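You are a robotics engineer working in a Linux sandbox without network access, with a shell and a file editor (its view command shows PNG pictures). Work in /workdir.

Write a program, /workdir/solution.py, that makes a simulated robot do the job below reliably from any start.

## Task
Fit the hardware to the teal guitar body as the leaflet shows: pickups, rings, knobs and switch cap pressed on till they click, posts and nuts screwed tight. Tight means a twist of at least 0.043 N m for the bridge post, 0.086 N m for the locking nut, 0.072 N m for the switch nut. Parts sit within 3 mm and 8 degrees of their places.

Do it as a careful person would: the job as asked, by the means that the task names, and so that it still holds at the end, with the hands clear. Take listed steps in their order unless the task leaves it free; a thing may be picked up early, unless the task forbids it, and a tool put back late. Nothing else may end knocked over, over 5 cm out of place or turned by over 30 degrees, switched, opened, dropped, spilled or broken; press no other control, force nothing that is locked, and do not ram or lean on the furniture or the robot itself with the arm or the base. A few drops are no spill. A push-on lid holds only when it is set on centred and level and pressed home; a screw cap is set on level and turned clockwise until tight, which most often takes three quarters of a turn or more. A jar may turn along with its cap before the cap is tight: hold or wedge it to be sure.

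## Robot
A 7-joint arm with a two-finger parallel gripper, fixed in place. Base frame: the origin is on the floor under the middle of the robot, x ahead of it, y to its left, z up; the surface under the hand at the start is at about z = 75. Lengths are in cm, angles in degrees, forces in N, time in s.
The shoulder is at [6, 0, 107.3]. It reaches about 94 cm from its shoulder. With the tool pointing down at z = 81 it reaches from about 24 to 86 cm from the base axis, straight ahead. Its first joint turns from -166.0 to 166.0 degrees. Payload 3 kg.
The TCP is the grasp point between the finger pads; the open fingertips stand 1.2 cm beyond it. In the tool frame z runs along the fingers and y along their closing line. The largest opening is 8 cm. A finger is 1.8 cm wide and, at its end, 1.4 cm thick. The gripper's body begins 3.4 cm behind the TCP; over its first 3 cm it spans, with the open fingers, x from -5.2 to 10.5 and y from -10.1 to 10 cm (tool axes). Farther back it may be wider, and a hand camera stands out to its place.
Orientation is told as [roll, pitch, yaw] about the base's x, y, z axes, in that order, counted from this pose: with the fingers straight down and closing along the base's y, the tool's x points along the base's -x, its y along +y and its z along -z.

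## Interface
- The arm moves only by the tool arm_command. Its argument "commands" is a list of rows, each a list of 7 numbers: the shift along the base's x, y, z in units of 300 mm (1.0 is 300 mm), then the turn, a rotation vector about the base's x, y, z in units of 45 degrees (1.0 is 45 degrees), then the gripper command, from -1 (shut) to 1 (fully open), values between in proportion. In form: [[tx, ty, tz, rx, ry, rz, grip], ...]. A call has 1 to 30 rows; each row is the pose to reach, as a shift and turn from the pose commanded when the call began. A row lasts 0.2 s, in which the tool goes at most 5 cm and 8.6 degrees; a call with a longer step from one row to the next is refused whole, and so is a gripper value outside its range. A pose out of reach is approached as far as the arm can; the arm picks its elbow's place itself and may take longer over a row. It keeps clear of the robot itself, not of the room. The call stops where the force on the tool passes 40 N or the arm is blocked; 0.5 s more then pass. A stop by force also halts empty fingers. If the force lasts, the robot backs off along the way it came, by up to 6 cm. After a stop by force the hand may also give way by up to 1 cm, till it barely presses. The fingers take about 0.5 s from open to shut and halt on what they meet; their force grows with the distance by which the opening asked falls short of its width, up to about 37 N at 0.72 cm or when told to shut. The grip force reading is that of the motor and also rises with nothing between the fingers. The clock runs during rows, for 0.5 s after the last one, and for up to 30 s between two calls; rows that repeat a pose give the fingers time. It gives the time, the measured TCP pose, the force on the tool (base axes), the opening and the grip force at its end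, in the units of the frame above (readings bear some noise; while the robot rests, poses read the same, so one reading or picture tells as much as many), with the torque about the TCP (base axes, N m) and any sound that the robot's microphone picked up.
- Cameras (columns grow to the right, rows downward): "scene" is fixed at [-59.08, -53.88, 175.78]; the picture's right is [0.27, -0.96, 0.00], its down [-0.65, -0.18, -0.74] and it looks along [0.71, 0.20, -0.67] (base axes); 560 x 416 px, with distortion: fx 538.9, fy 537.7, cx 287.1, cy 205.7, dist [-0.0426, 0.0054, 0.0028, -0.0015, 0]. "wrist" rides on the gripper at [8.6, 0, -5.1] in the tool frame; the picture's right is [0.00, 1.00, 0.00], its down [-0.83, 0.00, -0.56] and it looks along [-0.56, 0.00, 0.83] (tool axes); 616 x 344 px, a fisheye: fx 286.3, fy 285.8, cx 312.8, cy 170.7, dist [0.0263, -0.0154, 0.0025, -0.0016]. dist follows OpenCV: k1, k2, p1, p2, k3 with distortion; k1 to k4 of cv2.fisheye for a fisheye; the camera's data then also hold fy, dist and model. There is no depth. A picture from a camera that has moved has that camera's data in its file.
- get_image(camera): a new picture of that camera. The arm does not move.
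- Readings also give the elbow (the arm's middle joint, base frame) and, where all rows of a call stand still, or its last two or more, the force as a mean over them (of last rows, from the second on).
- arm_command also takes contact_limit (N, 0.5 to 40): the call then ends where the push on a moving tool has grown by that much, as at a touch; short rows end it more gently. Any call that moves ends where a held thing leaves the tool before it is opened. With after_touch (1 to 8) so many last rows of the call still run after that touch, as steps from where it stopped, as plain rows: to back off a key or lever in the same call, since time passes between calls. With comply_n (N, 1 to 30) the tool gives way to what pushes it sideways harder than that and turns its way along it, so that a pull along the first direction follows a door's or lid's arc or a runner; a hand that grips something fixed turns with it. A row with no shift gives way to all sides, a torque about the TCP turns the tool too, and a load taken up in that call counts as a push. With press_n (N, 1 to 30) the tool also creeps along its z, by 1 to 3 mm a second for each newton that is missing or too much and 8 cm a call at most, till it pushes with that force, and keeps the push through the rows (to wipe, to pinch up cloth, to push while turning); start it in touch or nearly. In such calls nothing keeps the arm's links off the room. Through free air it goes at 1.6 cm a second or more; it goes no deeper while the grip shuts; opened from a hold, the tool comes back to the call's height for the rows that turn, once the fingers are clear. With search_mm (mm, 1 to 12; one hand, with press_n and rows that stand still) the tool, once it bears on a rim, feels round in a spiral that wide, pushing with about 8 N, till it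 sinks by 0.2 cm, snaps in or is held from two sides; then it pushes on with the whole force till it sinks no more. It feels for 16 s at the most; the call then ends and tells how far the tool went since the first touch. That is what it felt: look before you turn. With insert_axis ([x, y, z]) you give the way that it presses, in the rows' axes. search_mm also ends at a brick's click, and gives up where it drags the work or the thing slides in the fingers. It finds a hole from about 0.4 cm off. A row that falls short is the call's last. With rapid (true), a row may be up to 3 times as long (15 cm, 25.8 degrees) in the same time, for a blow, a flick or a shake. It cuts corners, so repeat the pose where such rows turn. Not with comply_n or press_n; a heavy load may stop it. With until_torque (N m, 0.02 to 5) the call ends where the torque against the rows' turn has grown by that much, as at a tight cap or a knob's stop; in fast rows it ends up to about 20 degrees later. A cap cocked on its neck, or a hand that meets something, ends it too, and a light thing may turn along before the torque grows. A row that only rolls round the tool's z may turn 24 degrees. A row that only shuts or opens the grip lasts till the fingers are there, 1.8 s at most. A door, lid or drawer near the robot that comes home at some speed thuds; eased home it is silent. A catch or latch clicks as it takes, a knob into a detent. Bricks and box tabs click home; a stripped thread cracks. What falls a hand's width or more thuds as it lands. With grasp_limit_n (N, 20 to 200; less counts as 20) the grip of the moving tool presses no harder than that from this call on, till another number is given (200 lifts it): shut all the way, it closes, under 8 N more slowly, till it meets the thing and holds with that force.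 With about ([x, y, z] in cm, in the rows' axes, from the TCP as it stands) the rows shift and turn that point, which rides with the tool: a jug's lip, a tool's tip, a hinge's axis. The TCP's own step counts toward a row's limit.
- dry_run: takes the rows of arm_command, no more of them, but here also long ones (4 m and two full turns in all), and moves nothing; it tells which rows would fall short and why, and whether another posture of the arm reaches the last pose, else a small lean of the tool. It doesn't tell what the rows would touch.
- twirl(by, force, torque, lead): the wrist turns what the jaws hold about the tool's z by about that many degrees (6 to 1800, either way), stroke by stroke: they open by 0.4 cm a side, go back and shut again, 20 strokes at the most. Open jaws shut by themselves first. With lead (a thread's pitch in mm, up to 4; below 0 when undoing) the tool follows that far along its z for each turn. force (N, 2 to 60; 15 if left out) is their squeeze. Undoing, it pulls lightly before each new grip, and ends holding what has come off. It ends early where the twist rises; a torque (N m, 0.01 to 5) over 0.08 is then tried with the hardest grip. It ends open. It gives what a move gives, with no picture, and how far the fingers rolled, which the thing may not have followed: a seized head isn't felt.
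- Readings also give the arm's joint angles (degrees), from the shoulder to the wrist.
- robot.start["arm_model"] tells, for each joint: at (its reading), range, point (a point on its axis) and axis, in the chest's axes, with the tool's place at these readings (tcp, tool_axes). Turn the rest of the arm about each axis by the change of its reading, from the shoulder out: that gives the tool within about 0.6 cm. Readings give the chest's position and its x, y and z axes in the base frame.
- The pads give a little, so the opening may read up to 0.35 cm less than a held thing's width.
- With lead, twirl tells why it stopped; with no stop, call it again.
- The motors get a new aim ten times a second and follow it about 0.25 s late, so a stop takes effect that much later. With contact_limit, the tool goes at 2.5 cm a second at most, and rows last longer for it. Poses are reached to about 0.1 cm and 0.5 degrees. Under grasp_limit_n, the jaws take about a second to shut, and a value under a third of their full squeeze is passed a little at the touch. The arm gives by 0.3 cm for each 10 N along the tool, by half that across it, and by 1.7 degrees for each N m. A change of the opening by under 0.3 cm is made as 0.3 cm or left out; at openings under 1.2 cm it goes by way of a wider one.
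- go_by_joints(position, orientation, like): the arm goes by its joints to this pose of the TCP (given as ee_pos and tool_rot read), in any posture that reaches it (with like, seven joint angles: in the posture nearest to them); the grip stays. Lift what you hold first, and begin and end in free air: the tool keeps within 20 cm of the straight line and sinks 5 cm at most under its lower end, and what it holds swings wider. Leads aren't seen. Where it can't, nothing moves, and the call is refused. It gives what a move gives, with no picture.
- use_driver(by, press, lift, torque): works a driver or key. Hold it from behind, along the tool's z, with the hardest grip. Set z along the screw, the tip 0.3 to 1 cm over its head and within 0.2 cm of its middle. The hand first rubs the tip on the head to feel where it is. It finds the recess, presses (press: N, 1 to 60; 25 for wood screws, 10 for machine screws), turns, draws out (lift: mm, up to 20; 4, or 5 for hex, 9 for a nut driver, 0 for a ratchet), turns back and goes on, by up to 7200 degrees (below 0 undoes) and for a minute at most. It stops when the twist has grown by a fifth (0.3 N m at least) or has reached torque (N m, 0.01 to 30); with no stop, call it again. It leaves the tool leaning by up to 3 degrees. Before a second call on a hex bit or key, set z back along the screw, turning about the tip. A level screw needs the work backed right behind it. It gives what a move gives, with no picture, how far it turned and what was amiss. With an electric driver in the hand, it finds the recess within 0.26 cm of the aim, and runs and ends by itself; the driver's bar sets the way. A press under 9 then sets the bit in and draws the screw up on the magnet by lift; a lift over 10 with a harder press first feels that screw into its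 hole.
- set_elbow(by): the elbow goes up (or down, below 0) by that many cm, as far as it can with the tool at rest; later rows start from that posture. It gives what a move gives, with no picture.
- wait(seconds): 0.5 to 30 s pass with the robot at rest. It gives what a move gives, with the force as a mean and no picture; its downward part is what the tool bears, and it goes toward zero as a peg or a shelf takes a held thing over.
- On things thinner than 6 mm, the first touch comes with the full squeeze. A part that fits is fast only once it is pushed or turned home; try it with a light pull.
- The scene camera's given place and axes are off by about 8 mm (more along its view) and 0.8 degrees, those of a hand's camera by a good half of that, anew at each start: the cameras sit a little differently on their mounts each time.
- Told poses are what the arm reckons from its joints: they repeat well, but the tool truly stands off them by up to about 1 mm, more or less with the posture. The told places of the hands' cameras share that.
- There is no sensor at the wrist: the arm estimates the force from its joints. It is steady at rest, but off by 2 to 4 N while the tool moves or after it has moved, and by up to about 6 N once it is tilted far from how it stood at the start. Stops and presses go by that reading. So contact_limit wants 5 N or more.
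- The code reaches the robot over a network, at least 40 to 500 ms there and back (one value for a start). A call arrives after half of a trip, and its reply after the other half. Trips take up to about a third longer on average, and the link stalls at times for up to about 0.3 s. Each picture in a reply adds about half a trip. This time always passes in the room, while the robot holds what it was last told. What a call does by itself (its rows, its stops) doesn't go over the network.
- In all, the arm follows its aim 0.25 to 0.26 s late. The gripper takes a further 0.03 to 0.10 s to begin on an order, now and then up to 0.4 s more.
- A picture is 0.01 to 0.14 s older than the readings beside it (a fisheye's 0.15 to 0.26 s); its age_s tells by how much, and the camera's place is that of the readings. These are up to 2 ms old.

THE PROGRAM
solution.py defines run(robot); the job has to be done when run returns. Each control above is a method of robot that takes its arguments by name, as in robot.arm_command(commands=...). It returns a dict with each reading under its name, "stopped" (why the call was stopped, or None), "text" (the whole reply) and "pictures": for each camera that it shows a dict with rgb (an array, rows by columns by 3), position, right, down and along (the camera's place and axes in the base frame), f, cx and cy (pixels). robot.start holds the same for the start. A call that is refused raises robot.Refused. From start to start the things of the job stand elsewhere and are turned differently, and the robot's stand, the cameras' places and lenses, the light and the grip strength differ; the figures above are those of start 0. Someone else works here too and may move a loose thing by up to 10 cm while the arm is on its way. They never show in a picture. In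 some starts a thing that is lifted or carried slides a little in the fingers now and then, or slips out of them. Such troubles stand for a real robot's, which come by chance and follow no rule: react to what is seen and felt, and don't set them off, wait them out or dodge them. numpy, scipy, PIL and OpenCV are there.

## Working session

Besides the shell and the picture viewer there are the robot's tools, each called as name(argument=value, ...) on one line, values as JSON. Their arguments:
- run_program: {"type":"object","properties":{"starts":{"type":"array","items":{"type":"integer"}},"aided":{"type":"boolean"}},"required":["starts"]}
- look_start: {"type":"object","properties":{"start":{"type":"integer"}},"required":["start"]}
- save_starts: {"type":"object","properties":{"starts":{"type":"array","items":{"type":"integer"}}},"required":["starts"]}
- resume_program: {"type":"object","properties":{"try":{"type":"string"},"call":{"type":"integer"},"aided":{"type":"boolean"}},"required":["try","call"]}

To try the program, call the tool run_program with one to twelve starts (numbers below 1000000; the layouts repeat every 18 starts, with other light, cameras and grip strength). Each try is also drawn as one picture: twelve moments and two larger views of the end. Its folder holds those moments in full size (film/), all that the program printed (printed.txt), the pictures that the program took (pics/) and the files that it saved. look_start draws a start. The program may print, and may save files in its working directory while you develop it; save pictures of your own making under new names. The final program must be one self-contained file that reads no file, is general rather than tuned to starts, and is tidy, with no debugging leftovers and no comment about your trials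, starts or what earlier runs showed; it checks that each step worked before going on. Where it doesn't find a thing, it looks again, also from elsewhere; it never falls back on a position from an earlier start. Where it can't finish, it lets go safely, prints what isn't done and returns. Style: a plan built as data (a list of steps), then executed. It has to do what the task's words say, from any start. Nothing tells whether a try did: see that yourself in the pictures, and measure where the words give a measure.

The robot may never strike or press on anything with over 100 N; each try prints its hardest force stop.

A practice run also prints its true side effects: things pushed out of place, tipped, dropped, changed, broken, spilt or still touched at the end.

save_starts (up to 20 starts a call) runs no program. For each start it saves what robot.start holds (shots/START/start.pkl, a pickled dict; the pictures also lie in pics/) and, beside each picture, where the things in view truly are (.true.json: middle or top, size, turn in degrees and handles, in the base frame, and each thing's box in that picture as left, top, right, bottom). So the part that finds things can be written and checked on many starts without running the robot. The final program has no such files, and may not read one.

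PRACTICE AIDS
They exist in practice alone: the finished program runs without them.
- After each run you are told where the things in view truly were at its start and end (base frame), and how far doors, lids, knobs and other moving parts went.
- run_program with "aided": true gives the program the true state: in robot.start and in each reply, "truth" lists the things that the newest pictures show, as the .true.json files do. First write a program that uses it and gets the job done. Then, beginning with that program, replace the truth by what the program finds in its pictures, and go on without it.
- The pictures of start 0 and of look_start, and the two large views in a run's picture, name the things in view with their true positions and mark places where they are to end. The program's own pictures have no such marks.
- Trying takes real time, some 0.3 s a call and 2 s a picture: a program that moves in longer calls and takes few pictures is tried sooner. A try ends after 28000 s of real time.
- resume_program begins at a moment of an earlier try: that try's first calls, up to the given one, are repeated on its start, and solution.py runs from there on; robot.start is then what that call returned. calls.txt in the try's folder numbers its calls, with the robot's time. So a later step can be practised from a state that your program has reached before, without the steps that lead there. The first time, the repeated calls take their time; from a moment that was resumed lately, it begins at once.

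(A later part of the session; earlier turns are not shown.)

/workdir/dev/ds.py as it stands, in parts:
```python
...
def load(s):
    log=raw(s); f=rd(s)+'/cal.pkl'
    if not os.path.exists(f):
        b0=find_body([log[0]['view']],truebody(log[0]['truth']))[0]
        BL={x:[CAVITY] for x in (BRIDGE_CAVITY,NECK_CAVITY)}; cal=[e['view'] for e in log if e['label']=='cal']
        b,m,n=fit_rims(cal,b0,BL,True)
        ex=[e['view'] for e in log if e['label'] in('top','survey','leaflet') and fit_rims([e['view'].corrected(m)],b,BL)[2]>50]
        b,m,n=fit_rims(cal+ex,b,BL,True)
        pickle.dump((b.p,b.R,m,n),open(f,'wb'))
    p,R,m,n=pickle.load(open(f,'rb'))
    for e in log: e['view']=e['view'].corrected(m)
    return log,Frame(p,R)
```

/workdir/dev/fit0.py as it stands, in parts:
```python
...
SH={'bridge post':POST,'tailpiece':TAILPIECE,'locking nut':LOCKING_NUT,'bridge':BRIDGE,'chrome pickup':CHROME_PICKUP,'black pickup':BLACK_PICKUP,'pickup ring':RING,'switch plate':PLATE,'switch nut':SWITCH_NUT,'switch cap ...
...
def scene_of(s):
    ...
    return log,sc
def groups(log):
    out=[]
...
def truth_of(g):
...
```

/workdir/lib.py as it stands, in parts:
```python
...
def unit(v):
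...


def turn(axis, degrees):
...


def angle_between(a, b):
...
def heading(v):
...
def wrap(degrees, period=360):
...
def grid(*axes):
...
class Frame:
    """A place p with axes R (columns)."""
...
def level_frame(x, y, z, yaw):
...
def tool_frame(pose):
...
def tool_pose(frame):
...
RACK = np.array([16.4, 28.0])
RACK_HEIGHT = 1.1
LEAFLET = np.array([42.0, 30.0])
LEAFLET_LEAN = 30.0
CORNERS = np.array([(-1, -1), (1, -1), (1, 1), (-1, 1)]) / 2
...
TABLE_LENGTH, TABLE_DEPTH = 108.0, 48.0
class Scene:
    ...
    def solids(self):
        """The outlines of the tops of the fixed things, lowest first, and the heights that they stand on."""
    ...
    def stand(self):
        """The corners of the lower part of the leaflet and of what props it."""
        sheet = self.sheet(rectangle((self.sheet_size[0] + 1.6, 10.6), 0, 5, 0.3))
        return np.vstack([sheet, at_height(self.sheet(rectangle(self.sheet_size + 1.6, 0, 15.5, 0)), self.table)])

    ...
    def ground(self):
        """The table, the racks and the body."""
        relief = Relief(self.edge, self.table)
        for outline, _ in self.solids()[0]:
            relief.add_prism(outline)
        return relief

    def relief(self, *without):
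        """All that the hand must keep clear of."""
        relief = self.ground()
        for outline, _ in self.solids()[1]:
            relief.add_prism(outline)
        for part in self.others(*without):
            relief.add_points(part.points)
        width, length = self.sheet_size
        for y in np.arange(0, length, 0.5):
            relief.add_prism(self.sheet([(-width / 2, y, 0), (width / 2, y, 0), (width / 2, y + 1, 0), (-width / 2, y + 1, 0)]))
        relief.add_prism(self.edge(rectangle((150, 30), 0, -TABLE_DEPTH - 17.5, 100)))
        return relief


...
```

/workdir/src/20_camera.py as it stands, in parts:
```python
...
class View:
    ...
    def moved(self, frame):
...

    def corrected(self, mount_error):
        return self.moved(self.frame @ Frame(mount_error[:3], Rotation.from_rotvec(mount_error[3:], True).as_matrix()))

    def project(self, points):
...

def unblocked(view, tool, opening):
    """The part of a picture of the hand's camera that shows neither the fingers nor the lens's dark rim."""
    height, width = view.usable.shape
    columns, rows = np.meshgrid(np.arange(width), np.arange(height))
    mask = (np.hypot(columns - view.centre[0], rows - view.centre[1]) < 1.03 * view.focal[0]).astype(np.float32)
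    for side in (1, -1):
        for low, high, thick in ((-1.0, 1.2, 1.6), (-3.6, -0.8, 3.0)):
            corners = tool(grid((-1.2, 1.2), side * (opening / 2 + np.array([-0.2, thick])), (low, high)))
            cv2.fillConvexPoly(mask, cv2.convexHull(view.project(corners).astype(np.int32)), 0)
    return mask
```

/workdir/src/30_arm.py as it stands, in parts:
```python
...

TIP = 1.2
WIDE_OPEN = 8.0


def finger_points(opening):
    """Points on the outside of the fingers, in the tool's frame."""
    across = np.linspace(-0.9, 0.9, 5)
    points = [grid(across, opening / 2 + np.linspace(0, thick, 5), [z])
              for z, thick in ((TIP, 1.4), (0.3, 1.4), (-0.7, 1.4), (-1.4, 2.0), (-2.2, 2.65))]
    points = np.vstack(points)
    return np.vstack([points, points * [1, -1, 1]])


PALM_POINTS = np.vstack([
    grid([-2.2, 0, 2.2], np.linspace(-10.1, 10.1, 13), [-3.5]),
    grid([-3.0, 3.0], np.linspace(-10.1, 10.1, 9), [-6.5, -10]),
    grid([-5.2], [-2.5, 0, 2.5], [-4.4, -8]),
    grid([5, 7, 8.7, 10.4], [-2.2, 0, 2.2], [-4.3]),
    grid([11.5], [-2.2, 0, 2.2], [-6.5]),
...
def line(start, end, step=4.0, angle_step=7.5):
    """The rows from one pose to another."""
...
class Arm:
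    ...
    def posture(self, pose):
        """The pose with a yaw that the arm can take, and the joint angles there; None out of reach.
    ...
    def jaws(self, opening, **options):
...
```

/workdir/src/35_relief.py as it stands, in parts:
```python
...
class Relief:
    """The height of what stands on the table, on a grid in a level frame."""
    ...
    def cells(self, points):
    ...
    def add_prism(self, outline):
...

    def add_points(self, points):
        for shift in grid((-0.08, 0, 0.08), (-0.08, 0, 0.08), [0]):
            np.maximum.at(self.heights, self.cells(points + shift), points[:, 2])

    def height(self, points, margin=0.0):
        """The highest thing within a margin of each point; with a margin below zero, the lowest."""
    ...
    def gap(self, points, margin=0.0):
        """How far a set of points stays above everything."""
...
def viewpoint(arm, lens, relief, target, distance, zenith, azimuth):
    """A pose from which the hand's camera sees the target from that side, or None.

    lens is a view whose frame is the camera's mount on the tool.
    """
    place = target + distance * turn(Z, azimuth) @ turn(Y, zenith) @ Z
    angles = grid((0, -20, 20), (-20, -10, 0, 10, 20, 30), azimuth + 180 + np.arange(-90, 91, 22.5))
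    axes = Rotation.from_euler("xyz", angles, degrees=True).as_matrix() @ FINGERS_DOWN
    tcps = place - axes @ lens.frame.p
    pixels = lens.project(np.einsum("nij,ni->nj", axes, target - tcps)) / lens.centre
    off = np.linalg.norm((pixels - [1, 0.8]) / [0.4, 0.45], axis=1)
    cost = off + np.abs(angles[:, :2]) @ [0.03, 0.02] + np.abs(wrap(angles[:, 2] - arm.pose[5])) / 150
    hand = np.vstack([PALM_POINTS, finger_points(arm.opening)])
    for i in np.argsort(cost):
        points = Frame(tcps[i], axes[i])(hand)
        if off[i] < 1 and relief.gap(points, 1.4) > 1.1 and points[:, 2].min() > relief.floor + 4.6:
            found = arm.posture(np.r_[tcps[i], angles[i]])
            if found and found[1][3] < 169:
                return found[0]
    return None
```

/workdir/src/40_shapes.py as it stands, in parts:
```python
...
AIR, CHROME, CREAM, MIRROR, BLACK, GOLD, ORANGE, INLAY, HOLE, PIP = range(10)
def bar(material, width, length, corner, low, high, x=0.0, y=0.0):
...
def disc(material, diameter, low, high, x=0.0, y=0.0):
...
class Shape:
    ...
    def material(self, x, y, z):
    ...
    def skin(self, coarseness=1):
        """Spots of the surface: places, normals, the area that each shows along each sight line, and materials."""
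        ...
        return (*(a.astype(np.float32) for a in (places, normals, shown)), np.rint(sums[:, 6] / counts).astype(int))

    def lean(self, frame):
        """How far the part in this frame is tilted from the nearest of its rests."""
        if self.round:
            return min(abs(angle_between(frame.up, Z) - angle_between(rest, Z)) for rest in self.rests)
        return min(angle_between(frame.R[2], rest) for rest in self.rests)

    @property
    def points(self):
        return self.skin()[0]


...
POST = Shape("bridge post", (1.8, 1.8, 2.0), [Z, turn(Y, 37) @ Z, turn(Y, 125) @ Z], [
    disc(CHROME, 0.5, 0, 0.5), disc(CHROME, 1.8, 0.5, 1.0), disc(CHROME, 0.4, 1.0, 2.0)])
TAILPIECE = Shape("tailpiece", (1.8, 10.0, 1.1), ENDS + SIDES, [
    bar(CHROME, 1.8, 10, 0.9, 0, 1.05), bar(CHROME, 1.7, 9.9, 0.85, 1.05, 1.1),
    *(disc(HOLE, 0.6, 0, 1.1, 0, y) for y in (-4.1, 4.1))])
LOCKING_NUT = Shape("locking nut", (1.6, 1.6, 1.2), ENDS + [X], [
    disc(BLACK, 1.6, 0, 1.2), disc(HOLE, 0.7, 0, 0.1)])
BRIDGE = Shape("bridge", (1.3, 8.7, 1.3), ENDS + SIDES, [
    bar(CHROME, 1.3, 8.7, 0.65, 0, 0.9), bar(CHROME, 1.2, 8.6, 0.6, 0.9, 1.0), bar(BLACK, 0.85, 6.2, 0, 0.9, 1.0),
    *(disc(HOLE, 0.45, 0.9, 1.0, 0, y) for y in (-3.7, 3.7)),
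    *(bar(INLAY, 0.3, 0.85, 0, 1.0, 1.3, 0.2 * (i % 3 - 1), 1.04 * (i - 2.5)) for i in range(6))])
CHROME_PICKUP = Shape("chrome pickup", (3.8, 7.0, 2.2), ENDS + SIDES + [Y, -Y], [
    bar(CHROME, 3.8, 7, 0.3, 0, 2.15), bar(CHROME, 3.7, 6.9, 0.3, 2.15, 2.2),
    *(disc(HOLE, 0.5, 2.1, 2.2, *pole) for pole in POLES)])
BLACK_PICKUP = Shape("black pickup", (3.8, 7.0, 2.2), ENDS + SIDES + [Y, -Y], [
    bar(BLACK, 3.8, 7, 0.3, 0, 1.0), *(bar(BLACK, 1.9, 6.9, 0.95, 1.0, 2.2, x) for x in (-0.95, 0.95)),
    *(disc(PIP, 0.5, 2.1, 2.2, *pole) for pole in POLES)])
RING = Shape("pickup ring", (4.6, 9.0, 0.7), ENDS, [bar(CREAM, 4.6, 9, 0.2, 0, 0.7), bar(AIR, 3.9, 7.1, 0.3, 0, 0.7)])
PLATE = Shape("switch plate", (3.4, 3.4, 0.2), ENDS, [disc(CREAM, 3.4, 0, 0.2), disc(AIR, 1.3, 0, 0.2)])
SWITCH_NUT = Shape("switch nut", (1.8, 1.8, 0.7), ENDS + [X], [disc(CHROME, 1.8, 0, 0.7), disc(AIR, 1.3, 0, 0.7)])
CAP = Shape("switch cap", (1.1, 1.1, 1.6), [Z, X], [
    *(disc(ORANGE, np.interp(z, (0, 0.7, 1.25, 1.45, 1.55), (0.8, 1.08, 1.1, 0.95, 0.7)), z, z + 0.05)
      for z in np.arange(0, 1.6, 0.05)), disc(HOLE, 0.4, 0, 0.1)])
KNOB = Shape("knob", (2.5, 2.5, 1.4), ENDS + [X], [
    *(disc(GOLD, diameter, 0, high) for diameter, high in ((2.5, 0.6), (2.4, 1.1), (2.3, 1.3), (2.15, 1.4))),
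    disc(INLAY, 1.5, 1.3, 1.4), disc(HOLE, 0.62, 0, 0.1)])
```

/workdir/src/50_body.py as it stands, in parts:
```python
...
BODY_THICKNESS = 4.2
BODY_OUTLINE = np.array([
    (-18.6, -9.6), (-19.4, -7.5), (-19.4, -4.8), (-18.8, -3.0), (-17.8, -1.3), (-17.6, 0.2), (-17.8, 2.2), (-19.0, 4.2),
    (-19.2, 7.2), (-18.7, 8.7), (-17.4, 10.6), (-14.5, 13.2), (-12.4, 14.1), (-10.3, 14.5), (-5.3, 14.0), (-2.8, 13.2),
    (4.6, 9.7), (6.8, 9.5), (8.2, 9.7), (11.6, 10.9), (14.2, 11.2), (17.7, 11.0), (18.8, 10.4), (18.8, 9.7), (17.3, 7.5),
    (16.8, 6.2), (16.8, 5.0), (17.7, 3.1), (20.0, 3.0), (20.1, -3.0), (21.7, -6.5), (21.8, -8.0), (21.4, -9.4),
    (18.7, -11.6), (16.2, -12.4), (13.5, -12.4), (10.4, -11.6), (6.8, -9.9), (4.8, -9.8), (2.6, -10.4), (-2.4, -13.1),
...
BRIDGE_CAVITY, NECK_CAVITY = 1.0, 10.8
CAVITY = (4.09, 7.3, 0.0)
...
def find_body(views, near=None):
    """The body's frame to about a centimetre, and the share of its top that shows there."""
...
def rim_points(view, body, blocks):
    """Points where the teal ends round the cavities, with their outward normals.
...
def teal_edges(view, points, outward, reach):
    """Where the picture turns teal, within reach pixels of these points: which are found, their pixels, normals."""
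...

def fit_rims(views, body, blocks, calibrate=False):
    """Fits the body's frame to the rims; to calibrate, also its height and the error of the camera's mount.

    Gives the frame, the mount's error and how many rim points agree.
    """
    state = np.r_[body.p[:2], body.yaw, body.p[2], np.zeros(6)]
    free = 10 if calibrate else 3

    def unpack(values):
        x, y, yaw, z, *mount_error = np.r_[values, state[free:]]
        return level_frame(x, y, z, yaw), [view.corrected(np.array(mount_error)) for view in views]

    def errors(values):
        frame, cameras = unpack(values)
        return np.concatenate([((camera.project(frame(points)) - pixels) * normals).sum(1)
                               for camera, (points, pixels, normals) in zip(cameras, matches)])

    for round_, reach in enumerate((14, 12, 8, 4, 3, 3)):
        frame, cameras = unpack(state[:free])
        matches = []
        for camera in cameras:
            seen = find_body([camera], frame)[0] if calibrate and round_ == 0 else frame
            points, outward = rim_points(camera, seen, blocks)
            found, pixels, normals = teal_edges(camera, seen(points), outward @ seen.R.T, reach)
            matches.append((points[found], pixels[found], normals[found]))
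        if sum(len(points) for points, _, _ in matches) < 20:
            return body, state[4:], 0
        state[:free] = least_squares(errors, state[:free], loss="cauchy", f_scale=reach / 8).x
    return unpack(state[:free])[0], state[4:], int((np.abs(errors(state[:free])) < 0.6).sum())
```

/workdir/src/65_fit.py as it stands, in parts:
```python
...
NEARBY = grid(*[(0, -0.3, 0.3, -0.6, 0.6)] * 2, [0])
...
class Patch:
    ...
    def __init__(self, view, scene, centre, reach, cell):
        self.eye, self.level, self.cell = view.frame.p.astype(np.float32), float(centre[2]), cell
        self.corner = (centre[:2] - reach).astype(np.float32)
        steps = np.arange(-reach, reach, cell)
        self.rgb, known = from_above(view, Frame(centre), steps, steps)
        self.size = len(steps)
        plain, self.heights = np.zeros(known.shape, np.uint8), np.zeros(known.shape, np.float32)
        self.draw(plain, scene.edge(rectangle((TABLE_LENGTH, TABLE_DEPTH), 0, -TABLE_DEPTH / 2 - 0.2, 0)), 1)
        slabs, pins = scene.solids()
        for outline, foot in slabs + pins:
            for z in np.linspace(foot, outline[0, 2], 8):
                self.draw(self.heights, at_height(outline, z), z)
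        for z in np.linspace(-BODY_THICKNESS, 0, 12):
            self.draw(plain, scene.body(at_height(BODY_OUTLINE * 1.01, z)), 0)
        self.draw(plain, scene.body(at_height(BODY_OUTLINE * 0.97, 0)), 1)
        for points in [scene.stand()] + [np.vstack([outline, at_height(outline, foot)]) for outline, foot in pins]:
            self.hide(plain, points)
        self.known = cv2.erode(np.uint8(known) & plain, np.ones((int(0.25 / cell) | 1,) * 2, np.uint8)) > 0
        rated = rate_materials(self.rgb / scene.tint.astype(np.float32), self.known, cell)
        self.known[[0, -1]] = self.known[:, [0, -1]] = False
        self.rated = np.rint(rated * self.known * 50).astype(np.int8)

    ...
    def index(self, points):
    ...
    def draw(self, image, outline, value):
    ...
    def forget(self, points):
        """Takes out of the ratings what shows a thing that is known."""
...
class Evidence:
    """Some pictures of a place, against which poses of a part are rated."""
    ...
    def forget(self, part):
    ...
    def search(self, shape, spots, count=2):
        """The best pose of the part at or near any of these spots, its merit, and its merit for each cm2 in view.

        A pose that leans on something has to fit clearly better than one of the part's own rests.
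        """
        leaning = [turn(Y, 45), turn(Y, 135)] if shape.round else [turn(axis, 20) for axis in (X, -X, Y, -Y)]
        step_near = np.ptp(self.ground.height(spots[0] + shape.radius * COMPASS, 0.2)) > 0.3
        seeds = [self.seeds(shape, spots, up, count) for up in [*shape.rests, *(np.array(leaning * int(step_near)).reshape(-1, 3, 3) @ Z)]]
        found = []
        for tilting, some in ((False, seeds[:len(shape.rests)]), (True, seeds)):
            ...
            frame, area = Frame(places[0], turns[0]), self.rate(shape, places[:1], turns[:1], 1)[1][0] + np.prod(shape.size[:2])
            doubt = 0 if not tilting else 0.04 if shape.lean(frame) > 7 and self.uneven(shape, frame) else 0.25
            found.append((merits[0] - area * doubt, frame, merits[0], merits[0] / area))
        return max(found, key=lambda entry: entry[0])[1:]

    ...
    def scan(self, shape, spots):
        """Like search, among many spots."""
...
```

```bash
cd /workdir
python - <<'E'
s=open('src/20_camera.py').read()
s=s.replace("""    def corrected(self, mount_error):
        return self.moved(self.frame @ Frame(mount_error[:3], Rotation.from_rotvec(mount_error[3:], True).as_matrix()))
""","""    def corrected(self, mount_error):
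        return self.moved(self.frame @ mount_error)
""")
s=s.replace('''def unblocked(view, tool, opening):
    """The part of a picture of the hand's camera that shows neither the fingers nor the lens's dark rim."""''','''def unblocked(view, tool, opening, load=None):
    """The part of a picture of the hand's camera that shows neither the fingers, their load nor the lens's dark rim."""''')
s=s.replace("""    return mask
""","""    if load is not None:
        corners = tool(load[::5, None] + grid(*[(-0.3, 0.3)] * 3)).reshape(-1, 3)
        cv2.fillConvexPoly(mask, cv2.convexHull(view.project(corners).astype(np.int32)), 0)
    return mask
""")
open('src/20_camera.py','w').write(s)

s=open('src/50_body.py').read()
a=s.index("def fit_rims(")
s=s[:a]+'''PLACE, PLACE_AND_MOUNT, ALL_UNKNOWNS = 3, 9, 10


def fit_rims(views, body, blocks, free=PLACE):
    """Fits the body's place to the rims and, as far as they are free, the error of the camera's mount and the height.

    Gives the body's frame, the mount's error and how many rim points agree.
    """
    state = np.r_[body.p[:2], body.yaw, np.zeros(6), body.p[2]]

    def unpack(values):
        x, y, yaw, *mount, z = np.r_[values, state[free:]]
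        return level_frame(x, y, z, yaw), Frame(mount[:3], Rotation.from_rotvec(mount[3:], True).as_matrix())

    def errors(values):
        frame, mount_error = unpack(values)
        return np.concatenate([((view.corrected(mount_error).project(frame(points)) - pixels) * normals).sum(1)
                               for view, (points, pixels, normals) in zip(views, matches)])

    for reach in (14, 12, 8, 4, 3, 3):
        frame, mount_error = unpack(state[:free])
        matches = []
        for view in views:
            camera = view.corrected(mount_error)
            seen = find_body([camera], frame)[0] if free == ALL_UNKNOWNS and reach == 14 else frame
            points, outward = rim_points(camera, seen, blocks)
            found, pixels, normals = teal_edges(camera, seen(points), outward @ seen.R.T, reach)
            matches.append((points[found], pixels[found], normals[found]))
        if sum(len(points) for points, _, _ in matches) < 20:
            return body, Frame(), 0
        state[:free] = least_squares(errors, state[:free], loss="cauchy", f_scale=reach / 8).x
    return *unpack(state[:free]), int((np.abs(errors(state[:free])) < 0.6).sum())
'''
open('src/50_body.py','w').write(s)
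s=open('dev/ds.py').read()
s=s.replace("e['view'].corrected(m)\n    return log,Frame","e['view'].corrected(Frame(m[:3],Rotation.from_rotvec(m[3:],True).as_matrix()))\n    return log,Frame")
open('dev/ds.py','w').write(s)

s=open('src/30_arm.py').read()
a=s.index("def finger_points"); b=s.index("PALM_POINTS =")
s=s[:a]+'''def finger_points(opening):
    """Points on the outside of the fingers, in the tool's frame."""
    points = [grid(np.linspace(-PAD, PAD, 5), opening / 2 + np.linspace(0, 1.4, 5), [TIP])]
    for z in (0.8, 0.4, -0.1, -0.7, -1.4, -2.2):
        points.append(grid((-PAD, 0, PAD), opening / 2 + np.linspace(0, max(1.4, 0.82 - 0.83 * z), 3), [z]))
    points = np.vstack(points)
    return np.vstack([points, points * [1, -1, 1]])


'''+s[b:]
s=s.replace("TIP = 1.2\n","TIP, PAD = 1.2, 0.9\n")
open('src/30_arm.py','w').write(s)

s=open('src/35_relief.py').read()
s=s.replace("""    def add_points(""","""    def add_hollow(self, outline):
        cv2.fillPoly(self.heights, [np.stack(self.cells(outline)[::-1], -1).astype(np.int32)], outline[0, 2])

    def add_points(""")
s=s.replace("""    angles = grid((0, -20, 20)""","""    if relief.gap(np.linspace(target, place, 40)[2:]) < 0 and relief.height(target) < target[2]:
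        return None
    angles = grid((0, -20, 20)""")
open('src/35_relief.py','w').write(s)
E
cat > src/60_scene.py <<'E'


# ---------------------------------------------------------------- what is known of the table

class Part:
    """A part and its frame, which is None while it is held or lost. A fitted part has a seat: its frame on the body."""

    def __init__(self, shape, side, frame=None):
        self.shape, self.side, self.frame = shape, side, frame
        self.seat = self.last_seen = None

    @property
    def points(self):
        return self.frame(self.shape.points)

    def lose(self, near):
        self.frame, self.last_seen = None, near


def at_height(points, z):
    return np.c_[points[:, :2], np.full(len(points), z)]


def circle(x, y, radius, z):
    angles = np.arange(12) * np.pi / 6
    return at_height(np.c_[x + radius * np.cos(angles), y + radius * np.sin(angles)], z)


def rectangle(size, x, y, z):
    return at_height(CORNERS * size[:2] + (x, y), z)


BUSHINGS = [(-3.8, -3.7), (-3.8, 3.7)]
STUDS = [(-8.6, -4.1), (-8.6, 4.1)]
POTS = [(-5.0, 9.8), (-10.2, 10.4), (-14.8, 7.6)]
SWITCH = (15.0, -8.4)
BODY_PINS = [(*place, radius, height) for places, radius, height in (
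    (BUSHINGS, 0.6, 0.55), (STUDS, 0.7, 0.33), (STUDS, 0.3, 2.2), (POTS, 0.65, 0.2), (POTS, 0.3, 1.15),
    ([SWITCH], 0.6, 0.85), ([SWITCH], 0.2, 2.3)) for place in places]
BODY_HOLLOWS = [rectangle(CAVITY, x, 0, -1.0) for x in (BRIDGE_CAVITY, NECK_CAVITY)] + [rectangle((5.3, 5.7), 17.35, 0, -1.6)]
TAIL, NECK = -1, 1
RACK_PINS = {TAIL: [(4.7, -9.2, 0.5, 0.9), (4.7, -4.6, 0.5, 0.9)], NECK: [(4.5, 8.55, 0.5, 1.6), (-5.1, 8.55, 0.2, 1.0)]}
PEDESTAL = (4.5, 8.55, 1.1, 1.0)
TABLE = np.array([108.0, 48.0])
STOCK = ([(shape, TAIL) for shape in (KNOB, KNOB, KNOB, TAILPIECE, BRIDGE, LOCKING_NUT, LOCKING_NUT, POST, POST)] +
         [(shape, NECK) for shape in (CAP, BLACK_PICKUP, CHROME_PICKUP, RING, RING, PLATE, SWITCH_NUT)])


class Scene:
    """Until the leaflet is found, a wider and nearer one stands in for it."""

    def __init__(self, body):
        self.body, self.racks, self.tint = body, {}, np.ones(3)
        self.parts = [Part(shape, side) for shape, side in STOCK]
        self.edge = body @ Frame((0, 19.5, -BODY_THICKNESS))
        self.sheet = body @ Frame((2, -16, -BODY_THICKNESS), turn(Z, 180) @ turn(X, 90 - LEAFLET_LEAN))
        self.sheet_size = LEAFLET + (16, 0)

    @property
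    def table(self):
        return self.body.p[2] - BODY_THICKNESS

    def move_body(self, body):
        self.body = body
        for part in self.parts:
            if part.seat:
                part.frame = body @ part.seat

    def others(self, *parts):
        return [part for part in self.parts if part.frame and part not in parts]

    def blocks(self):
        """What stands at each cavity."""
        return {x: [CAVITY] + [(*part.shape.size[:2], part.seat.p[2] + part.shape.size[2] / 2) for part in self.parts
                               if part.seat and part.seat.p[0] == x] for x in (BRIDGE_CAVITY, NECK_CAVITY)}

    def slabs(self):
        """The outlines of the tops that things can lie on, lowest first, each with the height that it stands on."""
        slabs = [(rack(rectangle(RACK, 0, 0, 0)), self.table) for rack in self.racks.values()]
        slabs += [(rack(circle(*PEDESTAL)), rack.p[2]) for side, rack in self.racks.items() if side == NECK]
        return slabs + [(self.body(at_height(BODY_OUTLINE, 0)), self.table)]

    def pins(self):
        pins = [(rack(circle(*pin)), rack.p[2]) for side, rack in self.racks.items() for pin in RACK_PINS[side]]
        return pins + [(self.body(circle(*pin)), self.body.p[2]) for pin in BODY_PINS]

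    def stand(self):
        """The corners of the lower part of the leaflet and of what props it."""
        sheet = self.sheet(rectangle((self.sheet_size[0] + 1.6, 10.6), 0, 5, 0.3))
        return np.vstack([sheet, at_height(self.sheet(rectangle(self.sheet_size + 1.6, 0, 15.5, 0)), self.table)])

    def on_table(self, points, margin):
        return (np.abs(self.edge.local(points)[..., :2] + (0, TABLE[1] / 2)) < TABLE / 2 - margin).all(-1)

    def ground(self):
        """The table, the racks and the body."""
        return self.built(self.edge, self.body, *self.racks.values())

    def relief(self, *without):
        """All that the hand must keep clear of."""
        parts = tuple((part.shape, part.frame) for part in self.others(*without))
        return self.built(self.edge, self.body, *self.racks.values(), sheet=self.sheet, parts=parts)

    @functools.lru_cache(3)
    def built(self, *frames, sheet=None, parts=()):
        """The frames tell one state of the scene from another."""
        relief = Relief(self.edge, self.table)
        for outline, _ in self.slabs():
            relief.add_prism(outline)
        for outline in BODY_HOLLOWS:
            relief.add_hollow(self.body(outline))
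        if sheet:
            for outline, _ in self.pins():
                relief.add_prism(outline)
            for y in np.arange(0, self.sheet_size[1], 0.5):
                relief.add_prism(sheet(rectangle((self.sheet_size[0] + 0.6, 1.4), 0, y + 0.5, 0)))
            relief.add_prism(self.edge(rectangle((150, 30), 0, -TABLE[1] - 17.5, 100)))
        for shape, frame in parts:
            relief.add_points(frame(shape.points))
        return relief
E
python - <<'E'
s=open('/workdir/src/65_fit.py').read()
s=s.replace("""        self.draw(plain, scene.edge(rectangle((TABLE_LENGTH, TABLE_DEPTH), 0, -TABLE_DEPTH / 2 - 0.2, 0)), 1)
        slabs, pins = scene.solids()
        for outline, foot in slabs + pins:
            for z in np.linspace(foot, outline[0, 2], 8):
                self.draw(self.heights, at_height(outline, z), z)
""","""        self.draw(plain, scene.edge(rectangle(TABLE, 0, -TABLE[1] / 2 - 0.2, 0)), 1)
        for outline, foot in scene.slabs():
            for z in np.linspace(foot, outline[0, 2], 8):
                self.draw(self.heights, at_height(outline, z), z)
        for outline in BODY_HOLLOWS:
            self.draw(self.heights, scene.body(at_height(outline, 0)), 0)
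""").replace("for outline, foot in pins]:","for outline, foot in scene.pins()]:")
open('/workdir/src/65_fit.py','w').write(s)
E
cat > src/70_grasp.py <<'E'


# ---------------------------------------------------------------- choosing how to take a part and where to put it

PITCHES = np.arange(-28, 53, 4)
SNUG, ROOMY = 0.35, 0.7


class Grasp:
    """The tool's frame at a part, the part's width between the jaws, and the opening on the way there."""

    def __init__(self, tool, width, slack):
        self.tool, self.width, self.opening = tool, width, min(width + 2 * slack, WIDE_OPEN)

    @property
    def away(self):
        """The steepest way up between the jaws."""
        return unit(Z - self.tool.R[:, 1] * self.tool.R[2, 1])


def hand_points(width, slack):
    """The hand about to shut on something, with the room that the jaws shut through."""
    return np.vstack([finger_points(min(width + 2 * slack, WIDE_OPEN)), PALM_POINTS,
                      grid(np.linspace(-PAD, PAD, 5), (-width / 2 - 0.1, width / 2 + 0.1), (TIP, 0.6, 0))])


def gaps(relief, places, turns, points, margin):
    """How far these points stay above the relief in each of many poses."""
    points = points.astype(np.float32)
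    return np.concatenate([relief.gap(points @ turns[i:i + 500].transpose(0, 2, 1) + places[i:i + 500, None], margin)
                           for i in range(0, len(places), 500)] + [[]])


def reachable(arm, tool, away=Z):
    return all(arm.posture(tool_pose(Frame(tool.p + height * away, tool.R))) for height in (0, 4))


def hand_turn(closing, pitch=0):
    """The tool's axes for jaws that close along this line."""
    down = unit(closing * closing[2] - Z)
    return np.c_[np.cross(closing, down), closing, down] @ turn(Y, pitch)


def closing_lines(shape, frame):
    """The lines, near to level, along which the jaws can hold a part: each with the width and the spots that bear."""
    lines = []
    for axis in (0, 2) if shape.round else (0, 1, 2):
        width, radial = shape.size[axis], shape.round and axis == 0
        across = [np.arange(0.05 - size / 2, size / 2, max(0.1, size / 30)) for size in shape.size]
        across[axis] = [width / 2 - 0.06]
        across[1] = [0] if radial else across[1]
        spots = grid(*across)
        spots = spots[shape.material(*spots.T) != AIR]
        spots[:, axis] = 0
        if radial:
            level = np.cross(frame.up, Z) if abs(frame.up[2]) < 0.999 else X
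            ways = [turn(frame.up, spin) @ unit(level) for spin in range(0, 360, 15)]
        else:
            ways = [frame.R[:, axis], -frame.R[:, axis]]
        lines += [(way, width, frame(spots)) for way in ways if abs(way[2]) < 0.5 and width < WIDE_OPEN - 0.8]
    return lines


def possible_grasps(part, closing, spots):
    """Poses of the tool in which the pads bear well on these spots, and what speaks against each."""
    level = hand_turn(closing)
    reach = np.abs((spots - part.frame.p) @ level[:, 0]).max() + PAD
    offsets = grid(np.linspace(-reach, reach, 17), [0], np.arange(-2.4, 0.8, 0.14)) @ level.T
    places = part.frame.p + np.tile(offsets, (len(PITCHES), 1))
    turns = np.repeat([hand_turn(closing, pitch) for pitch in PITCHES], len(offsets), 0)
    local = (spots[::1 + len(spots) // 150] - places[:, None]) @ turns
    depth = np.minimum(PAD - np.abs(local[..., 0]), np.minimum(TIP - local[..., 2], local[..., 2] + 1.0))
    bearing = np.sort(depth)[:, -min(4, depth.shape[1])]
    off_middle = np.abs((places + 0.6 * turns[..., 2] - part.frame.p) @ level[:, 0])
    cost = 4 * np.maximum(0.5 - bearing, 0) + 0.7 * off_middle + np.repeat(np.abs(PITCHES), len(offsets)) / 60 + 3 * abs(closing[2])
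    return places[bearing > 0.1], turns[bearing > 0.1], cost[bearing > 0.1]


def best_setting_down(part, places, turns, hand):
    """For each grasp, the tool's pitch at which the part is set down nearest to upright, and what speaks against it."""
    shape, frame = part.shape, part.frame
    spots, best = frame(shape.skin(2)[0]), np.tile([np.inf, 0.0], (len(places), 1))
    for pitch in PITCHES:
        up_in_tool = hand_turn(Y, pitch)[2]
        up = turns @ up_in_tool
        lean, rest = shape.nearest_rest(up @ frame.R)
        drop = (spots @ up.T).min(0) - (places * up).sum(1) - (hand @ up_in_tool).min() + 0.1
        steps_left = np.degrees(np.arccos(np.abs(rest[:, 2]) if shape.reversible else rest[:, 2])) / 10
        cost = steps_left + lean / 6 + 6 * np.maximum(drop + 0.1, 0) + abs(pitch) / 60
        cost[(lean > 13) | (drop > 0.45)] = np.inf
        better = cost < best[:, 0]
        best[better] = np.c_[cost, np.full(len(cost), pitch)][better]
    return best.T


def grasps_for_turning(arm, relief, part, chance):
    """Clear grasps within reach, the best first, each with the tool's pitch for setting the part down."""
    found = []
    for closing, width, spots in closing_lines(part.shape, part.frame):
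        places, turns, cost = possible_grasps(part, closing, spots)
        snug, roomy = hand_points(width, SNUG), hand_points(width, ROOMY)
        clear = gaps(relief, places, turns, snug, 0.1) > 0.1
        if clear.any():
            places, turns, cost = places[clear], turns[clear], cost[clear]
            down_cost, pitches = best_setting_down(part, places, turns, snug)
            room = gaps(relief, places, turns, roomy, 0.4) > 0.1
            cost += down_cost + 1.5 * ~room + 2.5 * (gaps(relief, places, turns, snug, 0.3) < 0.1) + (width > 6) + chance.uniform(0, 0.5)
            for _, i in {turns[i].tobytes(): i for i in np.argsort(-cost) if cost[i] < np.inf}.items():
                found.append((cost[i], Grasp(Frame(places[i], turns[i]), width, ROOMY if room[i] else SNUG), pitches[i]))
    for _, grasp, pitch in sorted(found, key=lambda entry: entry[0]):
        if reachable(arm, grasp.tool, grasp.away):
            yield grasp, pitch


def grasp_for_fitting(arm, relief, part, tips):
    """Grasps straight from above, the tips this far over the foot of a part that stands upright; none if there is no room.

    A round part takes two, at right angles: the first only brings it to the middle.
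    """
    shape, frame = part.shape, part.frame
    if angle_between(frame.up * np.sign(frame.up[2]) ** shape.reversible, Z) > 1:
        return []
    place, width = frame.p + (tips + TIP - shape.size[2] / 2) * Z, shape.size[0]
    natural = heading(place - arm.shoulder)
    if shape.round:
        choices = [(yaw + change, yaw) for yaw in natural + np.array(sorted(range(-90, 91, 15), key=abs)) for change in (90, -90)]
    else:
        choices = sorted([(frame.yaw + 90,), (frame.yaw - 90,)], key=lambda yaws: abs(wrap(yaws[0] - natural)))
    for slack, margin in ((ROOMY, 0.4), (SNUG, 0.2)):
        for yaws in choices:
            tools = [tool_frame(np.r_[place, 0, 0, yaw]) for yaw in yaws]
            if all(relief.gap(tool(hand_points(width, slack)), margin) > min(tips, 0.1) - 0.1 and reachable(arm, tool) for tool in tools):
                return [Grasp(tool, width, slack) for tool in tools]
    return []


def free_spots(arm, scene, relief, radius, near, chance):
    """Level places on the table and the racks, the best first: with room round them, well in reach, not far off."""
    spots = scene.edge(grid(np.arange(-54, 54), np.arange(-48, 0), [0]))
    spots[:, 2] = relief.height(spots)
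    room = np.zeros(len(spots))
    for level in (scene.table, scene.table + RACK_HEIGHT):
        flat = cv2.distanceTransform(np.uint8(np.abs(relief.heights - level) < 0.05), cv2.DIST_L2, 5)
        room = np.maximum(room, flat[relief.cells(spots)] * relief.CELL)
    distance = np.linalg.norm((spots - arm.shoulder)[:, :2], axis=1)
    cost = (2 * np.maximum(radius + 3.2 - room, 0) + np.maximum(np.abs(distance - 52) - 6, 0) / 3 +
            np.linalg.norm(spots - near, axis=1) / 15 + np.abs(scene.body.local(spots)[:, 1]).clip(12) / 5 + chance.uniform(0, 0.5, len(spots)))
    usable = (room > radius + 0.6) & scene.on_table(spots, radius + 4)
    return spots[usable][np.argsort(cost[usable])]


def place_to_set_down(arm, relief, spots, load, width, pitch):
    """A pose of the tool at this pitch in which its load, or else its fingers, just touch one of these spots; or None."""
    hand, R = hand_points(width, ROOMY), hand_turn(Y, pitch)
    middle = (load.min(0) + load.max(0)) / 2
    lowest = min((load @ R[2]).min(), (hand @ R[2]).min())
    for spot in spots[:150:5]:
        for swing in sorted(range(-180, 180, 30), key=lambda swing: abs(abs(swing) - 90 * (abs(pitch) > 20))):
            turned = turn(Z, heading(spot - arm.shoulder) + swing) @ R
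            tool = Frame(spot - (turned @ middle) * (1, 1, 0) - lowest * Z, turned)
            if relief.gap(tool(hand), 0.4) > -0.05 and relief.gap(tool(PALM_POINTS), 1.4) > 0.1 and reachable(arm, tool):
                return tool
    return None
E
python - <<'E'
s=open('/workdir/src/40_shapes.py').read()
a=s.index("    def lean(self"); b=s.index("    @property\n    def points")
s=s[:a]+'''    def nearest_rest(self, ups):
        """For directions of the part that point up: how far each is from the nearest of its rests, and that rest."""
        if self.round:
            ups = np.c_[np.hypot(ups[:, 0], ups[:, 1]), 0 * ups[:, 1], ups[:, 2]]
        alike = ups @ self.rests.T
        return np.degrees(np.arccos(alike.max(1).clip(-1, 1))), self.rests[alike.argmax(1)]

    @property
    def reversible(self):
        """Whether the part is the same upside down."""
        return all(piece[4] == 0 and piece[5] == self.size[2] for piece in self.pieces)

'''+s[b:]
s=s.replace("""    bar(CHROME, 1.8, 10, 0.9, 0, 1.05), bar(CHROME, 1.7, 9.9, 0.85, 1.05, 1.1),
    *(disc(HOLE, 0.6, 0, 1.1, 0, y) for y in (-4.1, 4.1))])""","""    bar(CHROME, 1.8, 10, 0.9, 0, 1.05), bar(CHROME, 1.7, 9.9, 0.85, 1.05, 1.1),
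    *(disc(HOLE, 0.6, 0, 1.1, 0, y) for y in (-4.1, 4.1))])""")
open('/workdir/src/40_shapes.py','w').write(s)
s=open('/workdir/src/65_fit.py').read()
s=s.replace("shape.lean(frame) > 7","shape.nearest_rest(frame.R[2:])[0][0] > 7")
open('/workdir/src/65_fit.py','w').write(s)
E
./build.sh; cat > dev/mkinv.py <<'E'
from inv0 import *
out={}
for s in eval(sys.argv[1]):
    log,sc=scene_of(s); vs=[e for e in log if e['label']=='survey']
    for side,V in ((1,vs[:6]),(-1,vs[6:])):
        c=sc.racks[side].p+[0,0,.3]
        ev=Evidence([e['view'] for e in V],sc,c,24,.1)
        spots=sc.racks[side](grid(np.arange(-14,14.1,.5),np.arange(-19,19.1,.5),[0])); spots=spots[(ev.relief.height(spots,.2)<sc.table+3)]
        for p in sc.parts:
            if p.side==side: p.frame,m,q=ev.scan(p.shape,spots); ev.forget(p)
    for g in groups(log):
        sh=SH[g[0]['label']]; p=min([p for p in sc.parts if p.shape is sh],key=lambda p:np.linalg.norm(p.frame.p-g[0]['P']))
        if truth_of(g) and np.linalg.norm(p.frame.p-g[0]['P'])<1:
            p.frame=Evidence([e['view'] for e in g],sc,p.frame.p,sh.radius+3,.05,p).search(sh,p.frame.p+NEARBY)[0]
    pickle.dump(((sc.body.p,sc.body.R),[(p.frame.p,p.frame.R) for p in sc.parts]),open(f'/workdir/dev/inv{s}.pkl','wb'))
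E
cd dev; export OMP_NUM_THREADS=1; python mkinv.py "range(9)" & cd /workdir/dev; export OMP_NUM_THREADS=1; python mkinv.py "range(9,18)"; wait; ls inv*.pkl | wc -l
```

```text
1294 solution.py
18
```

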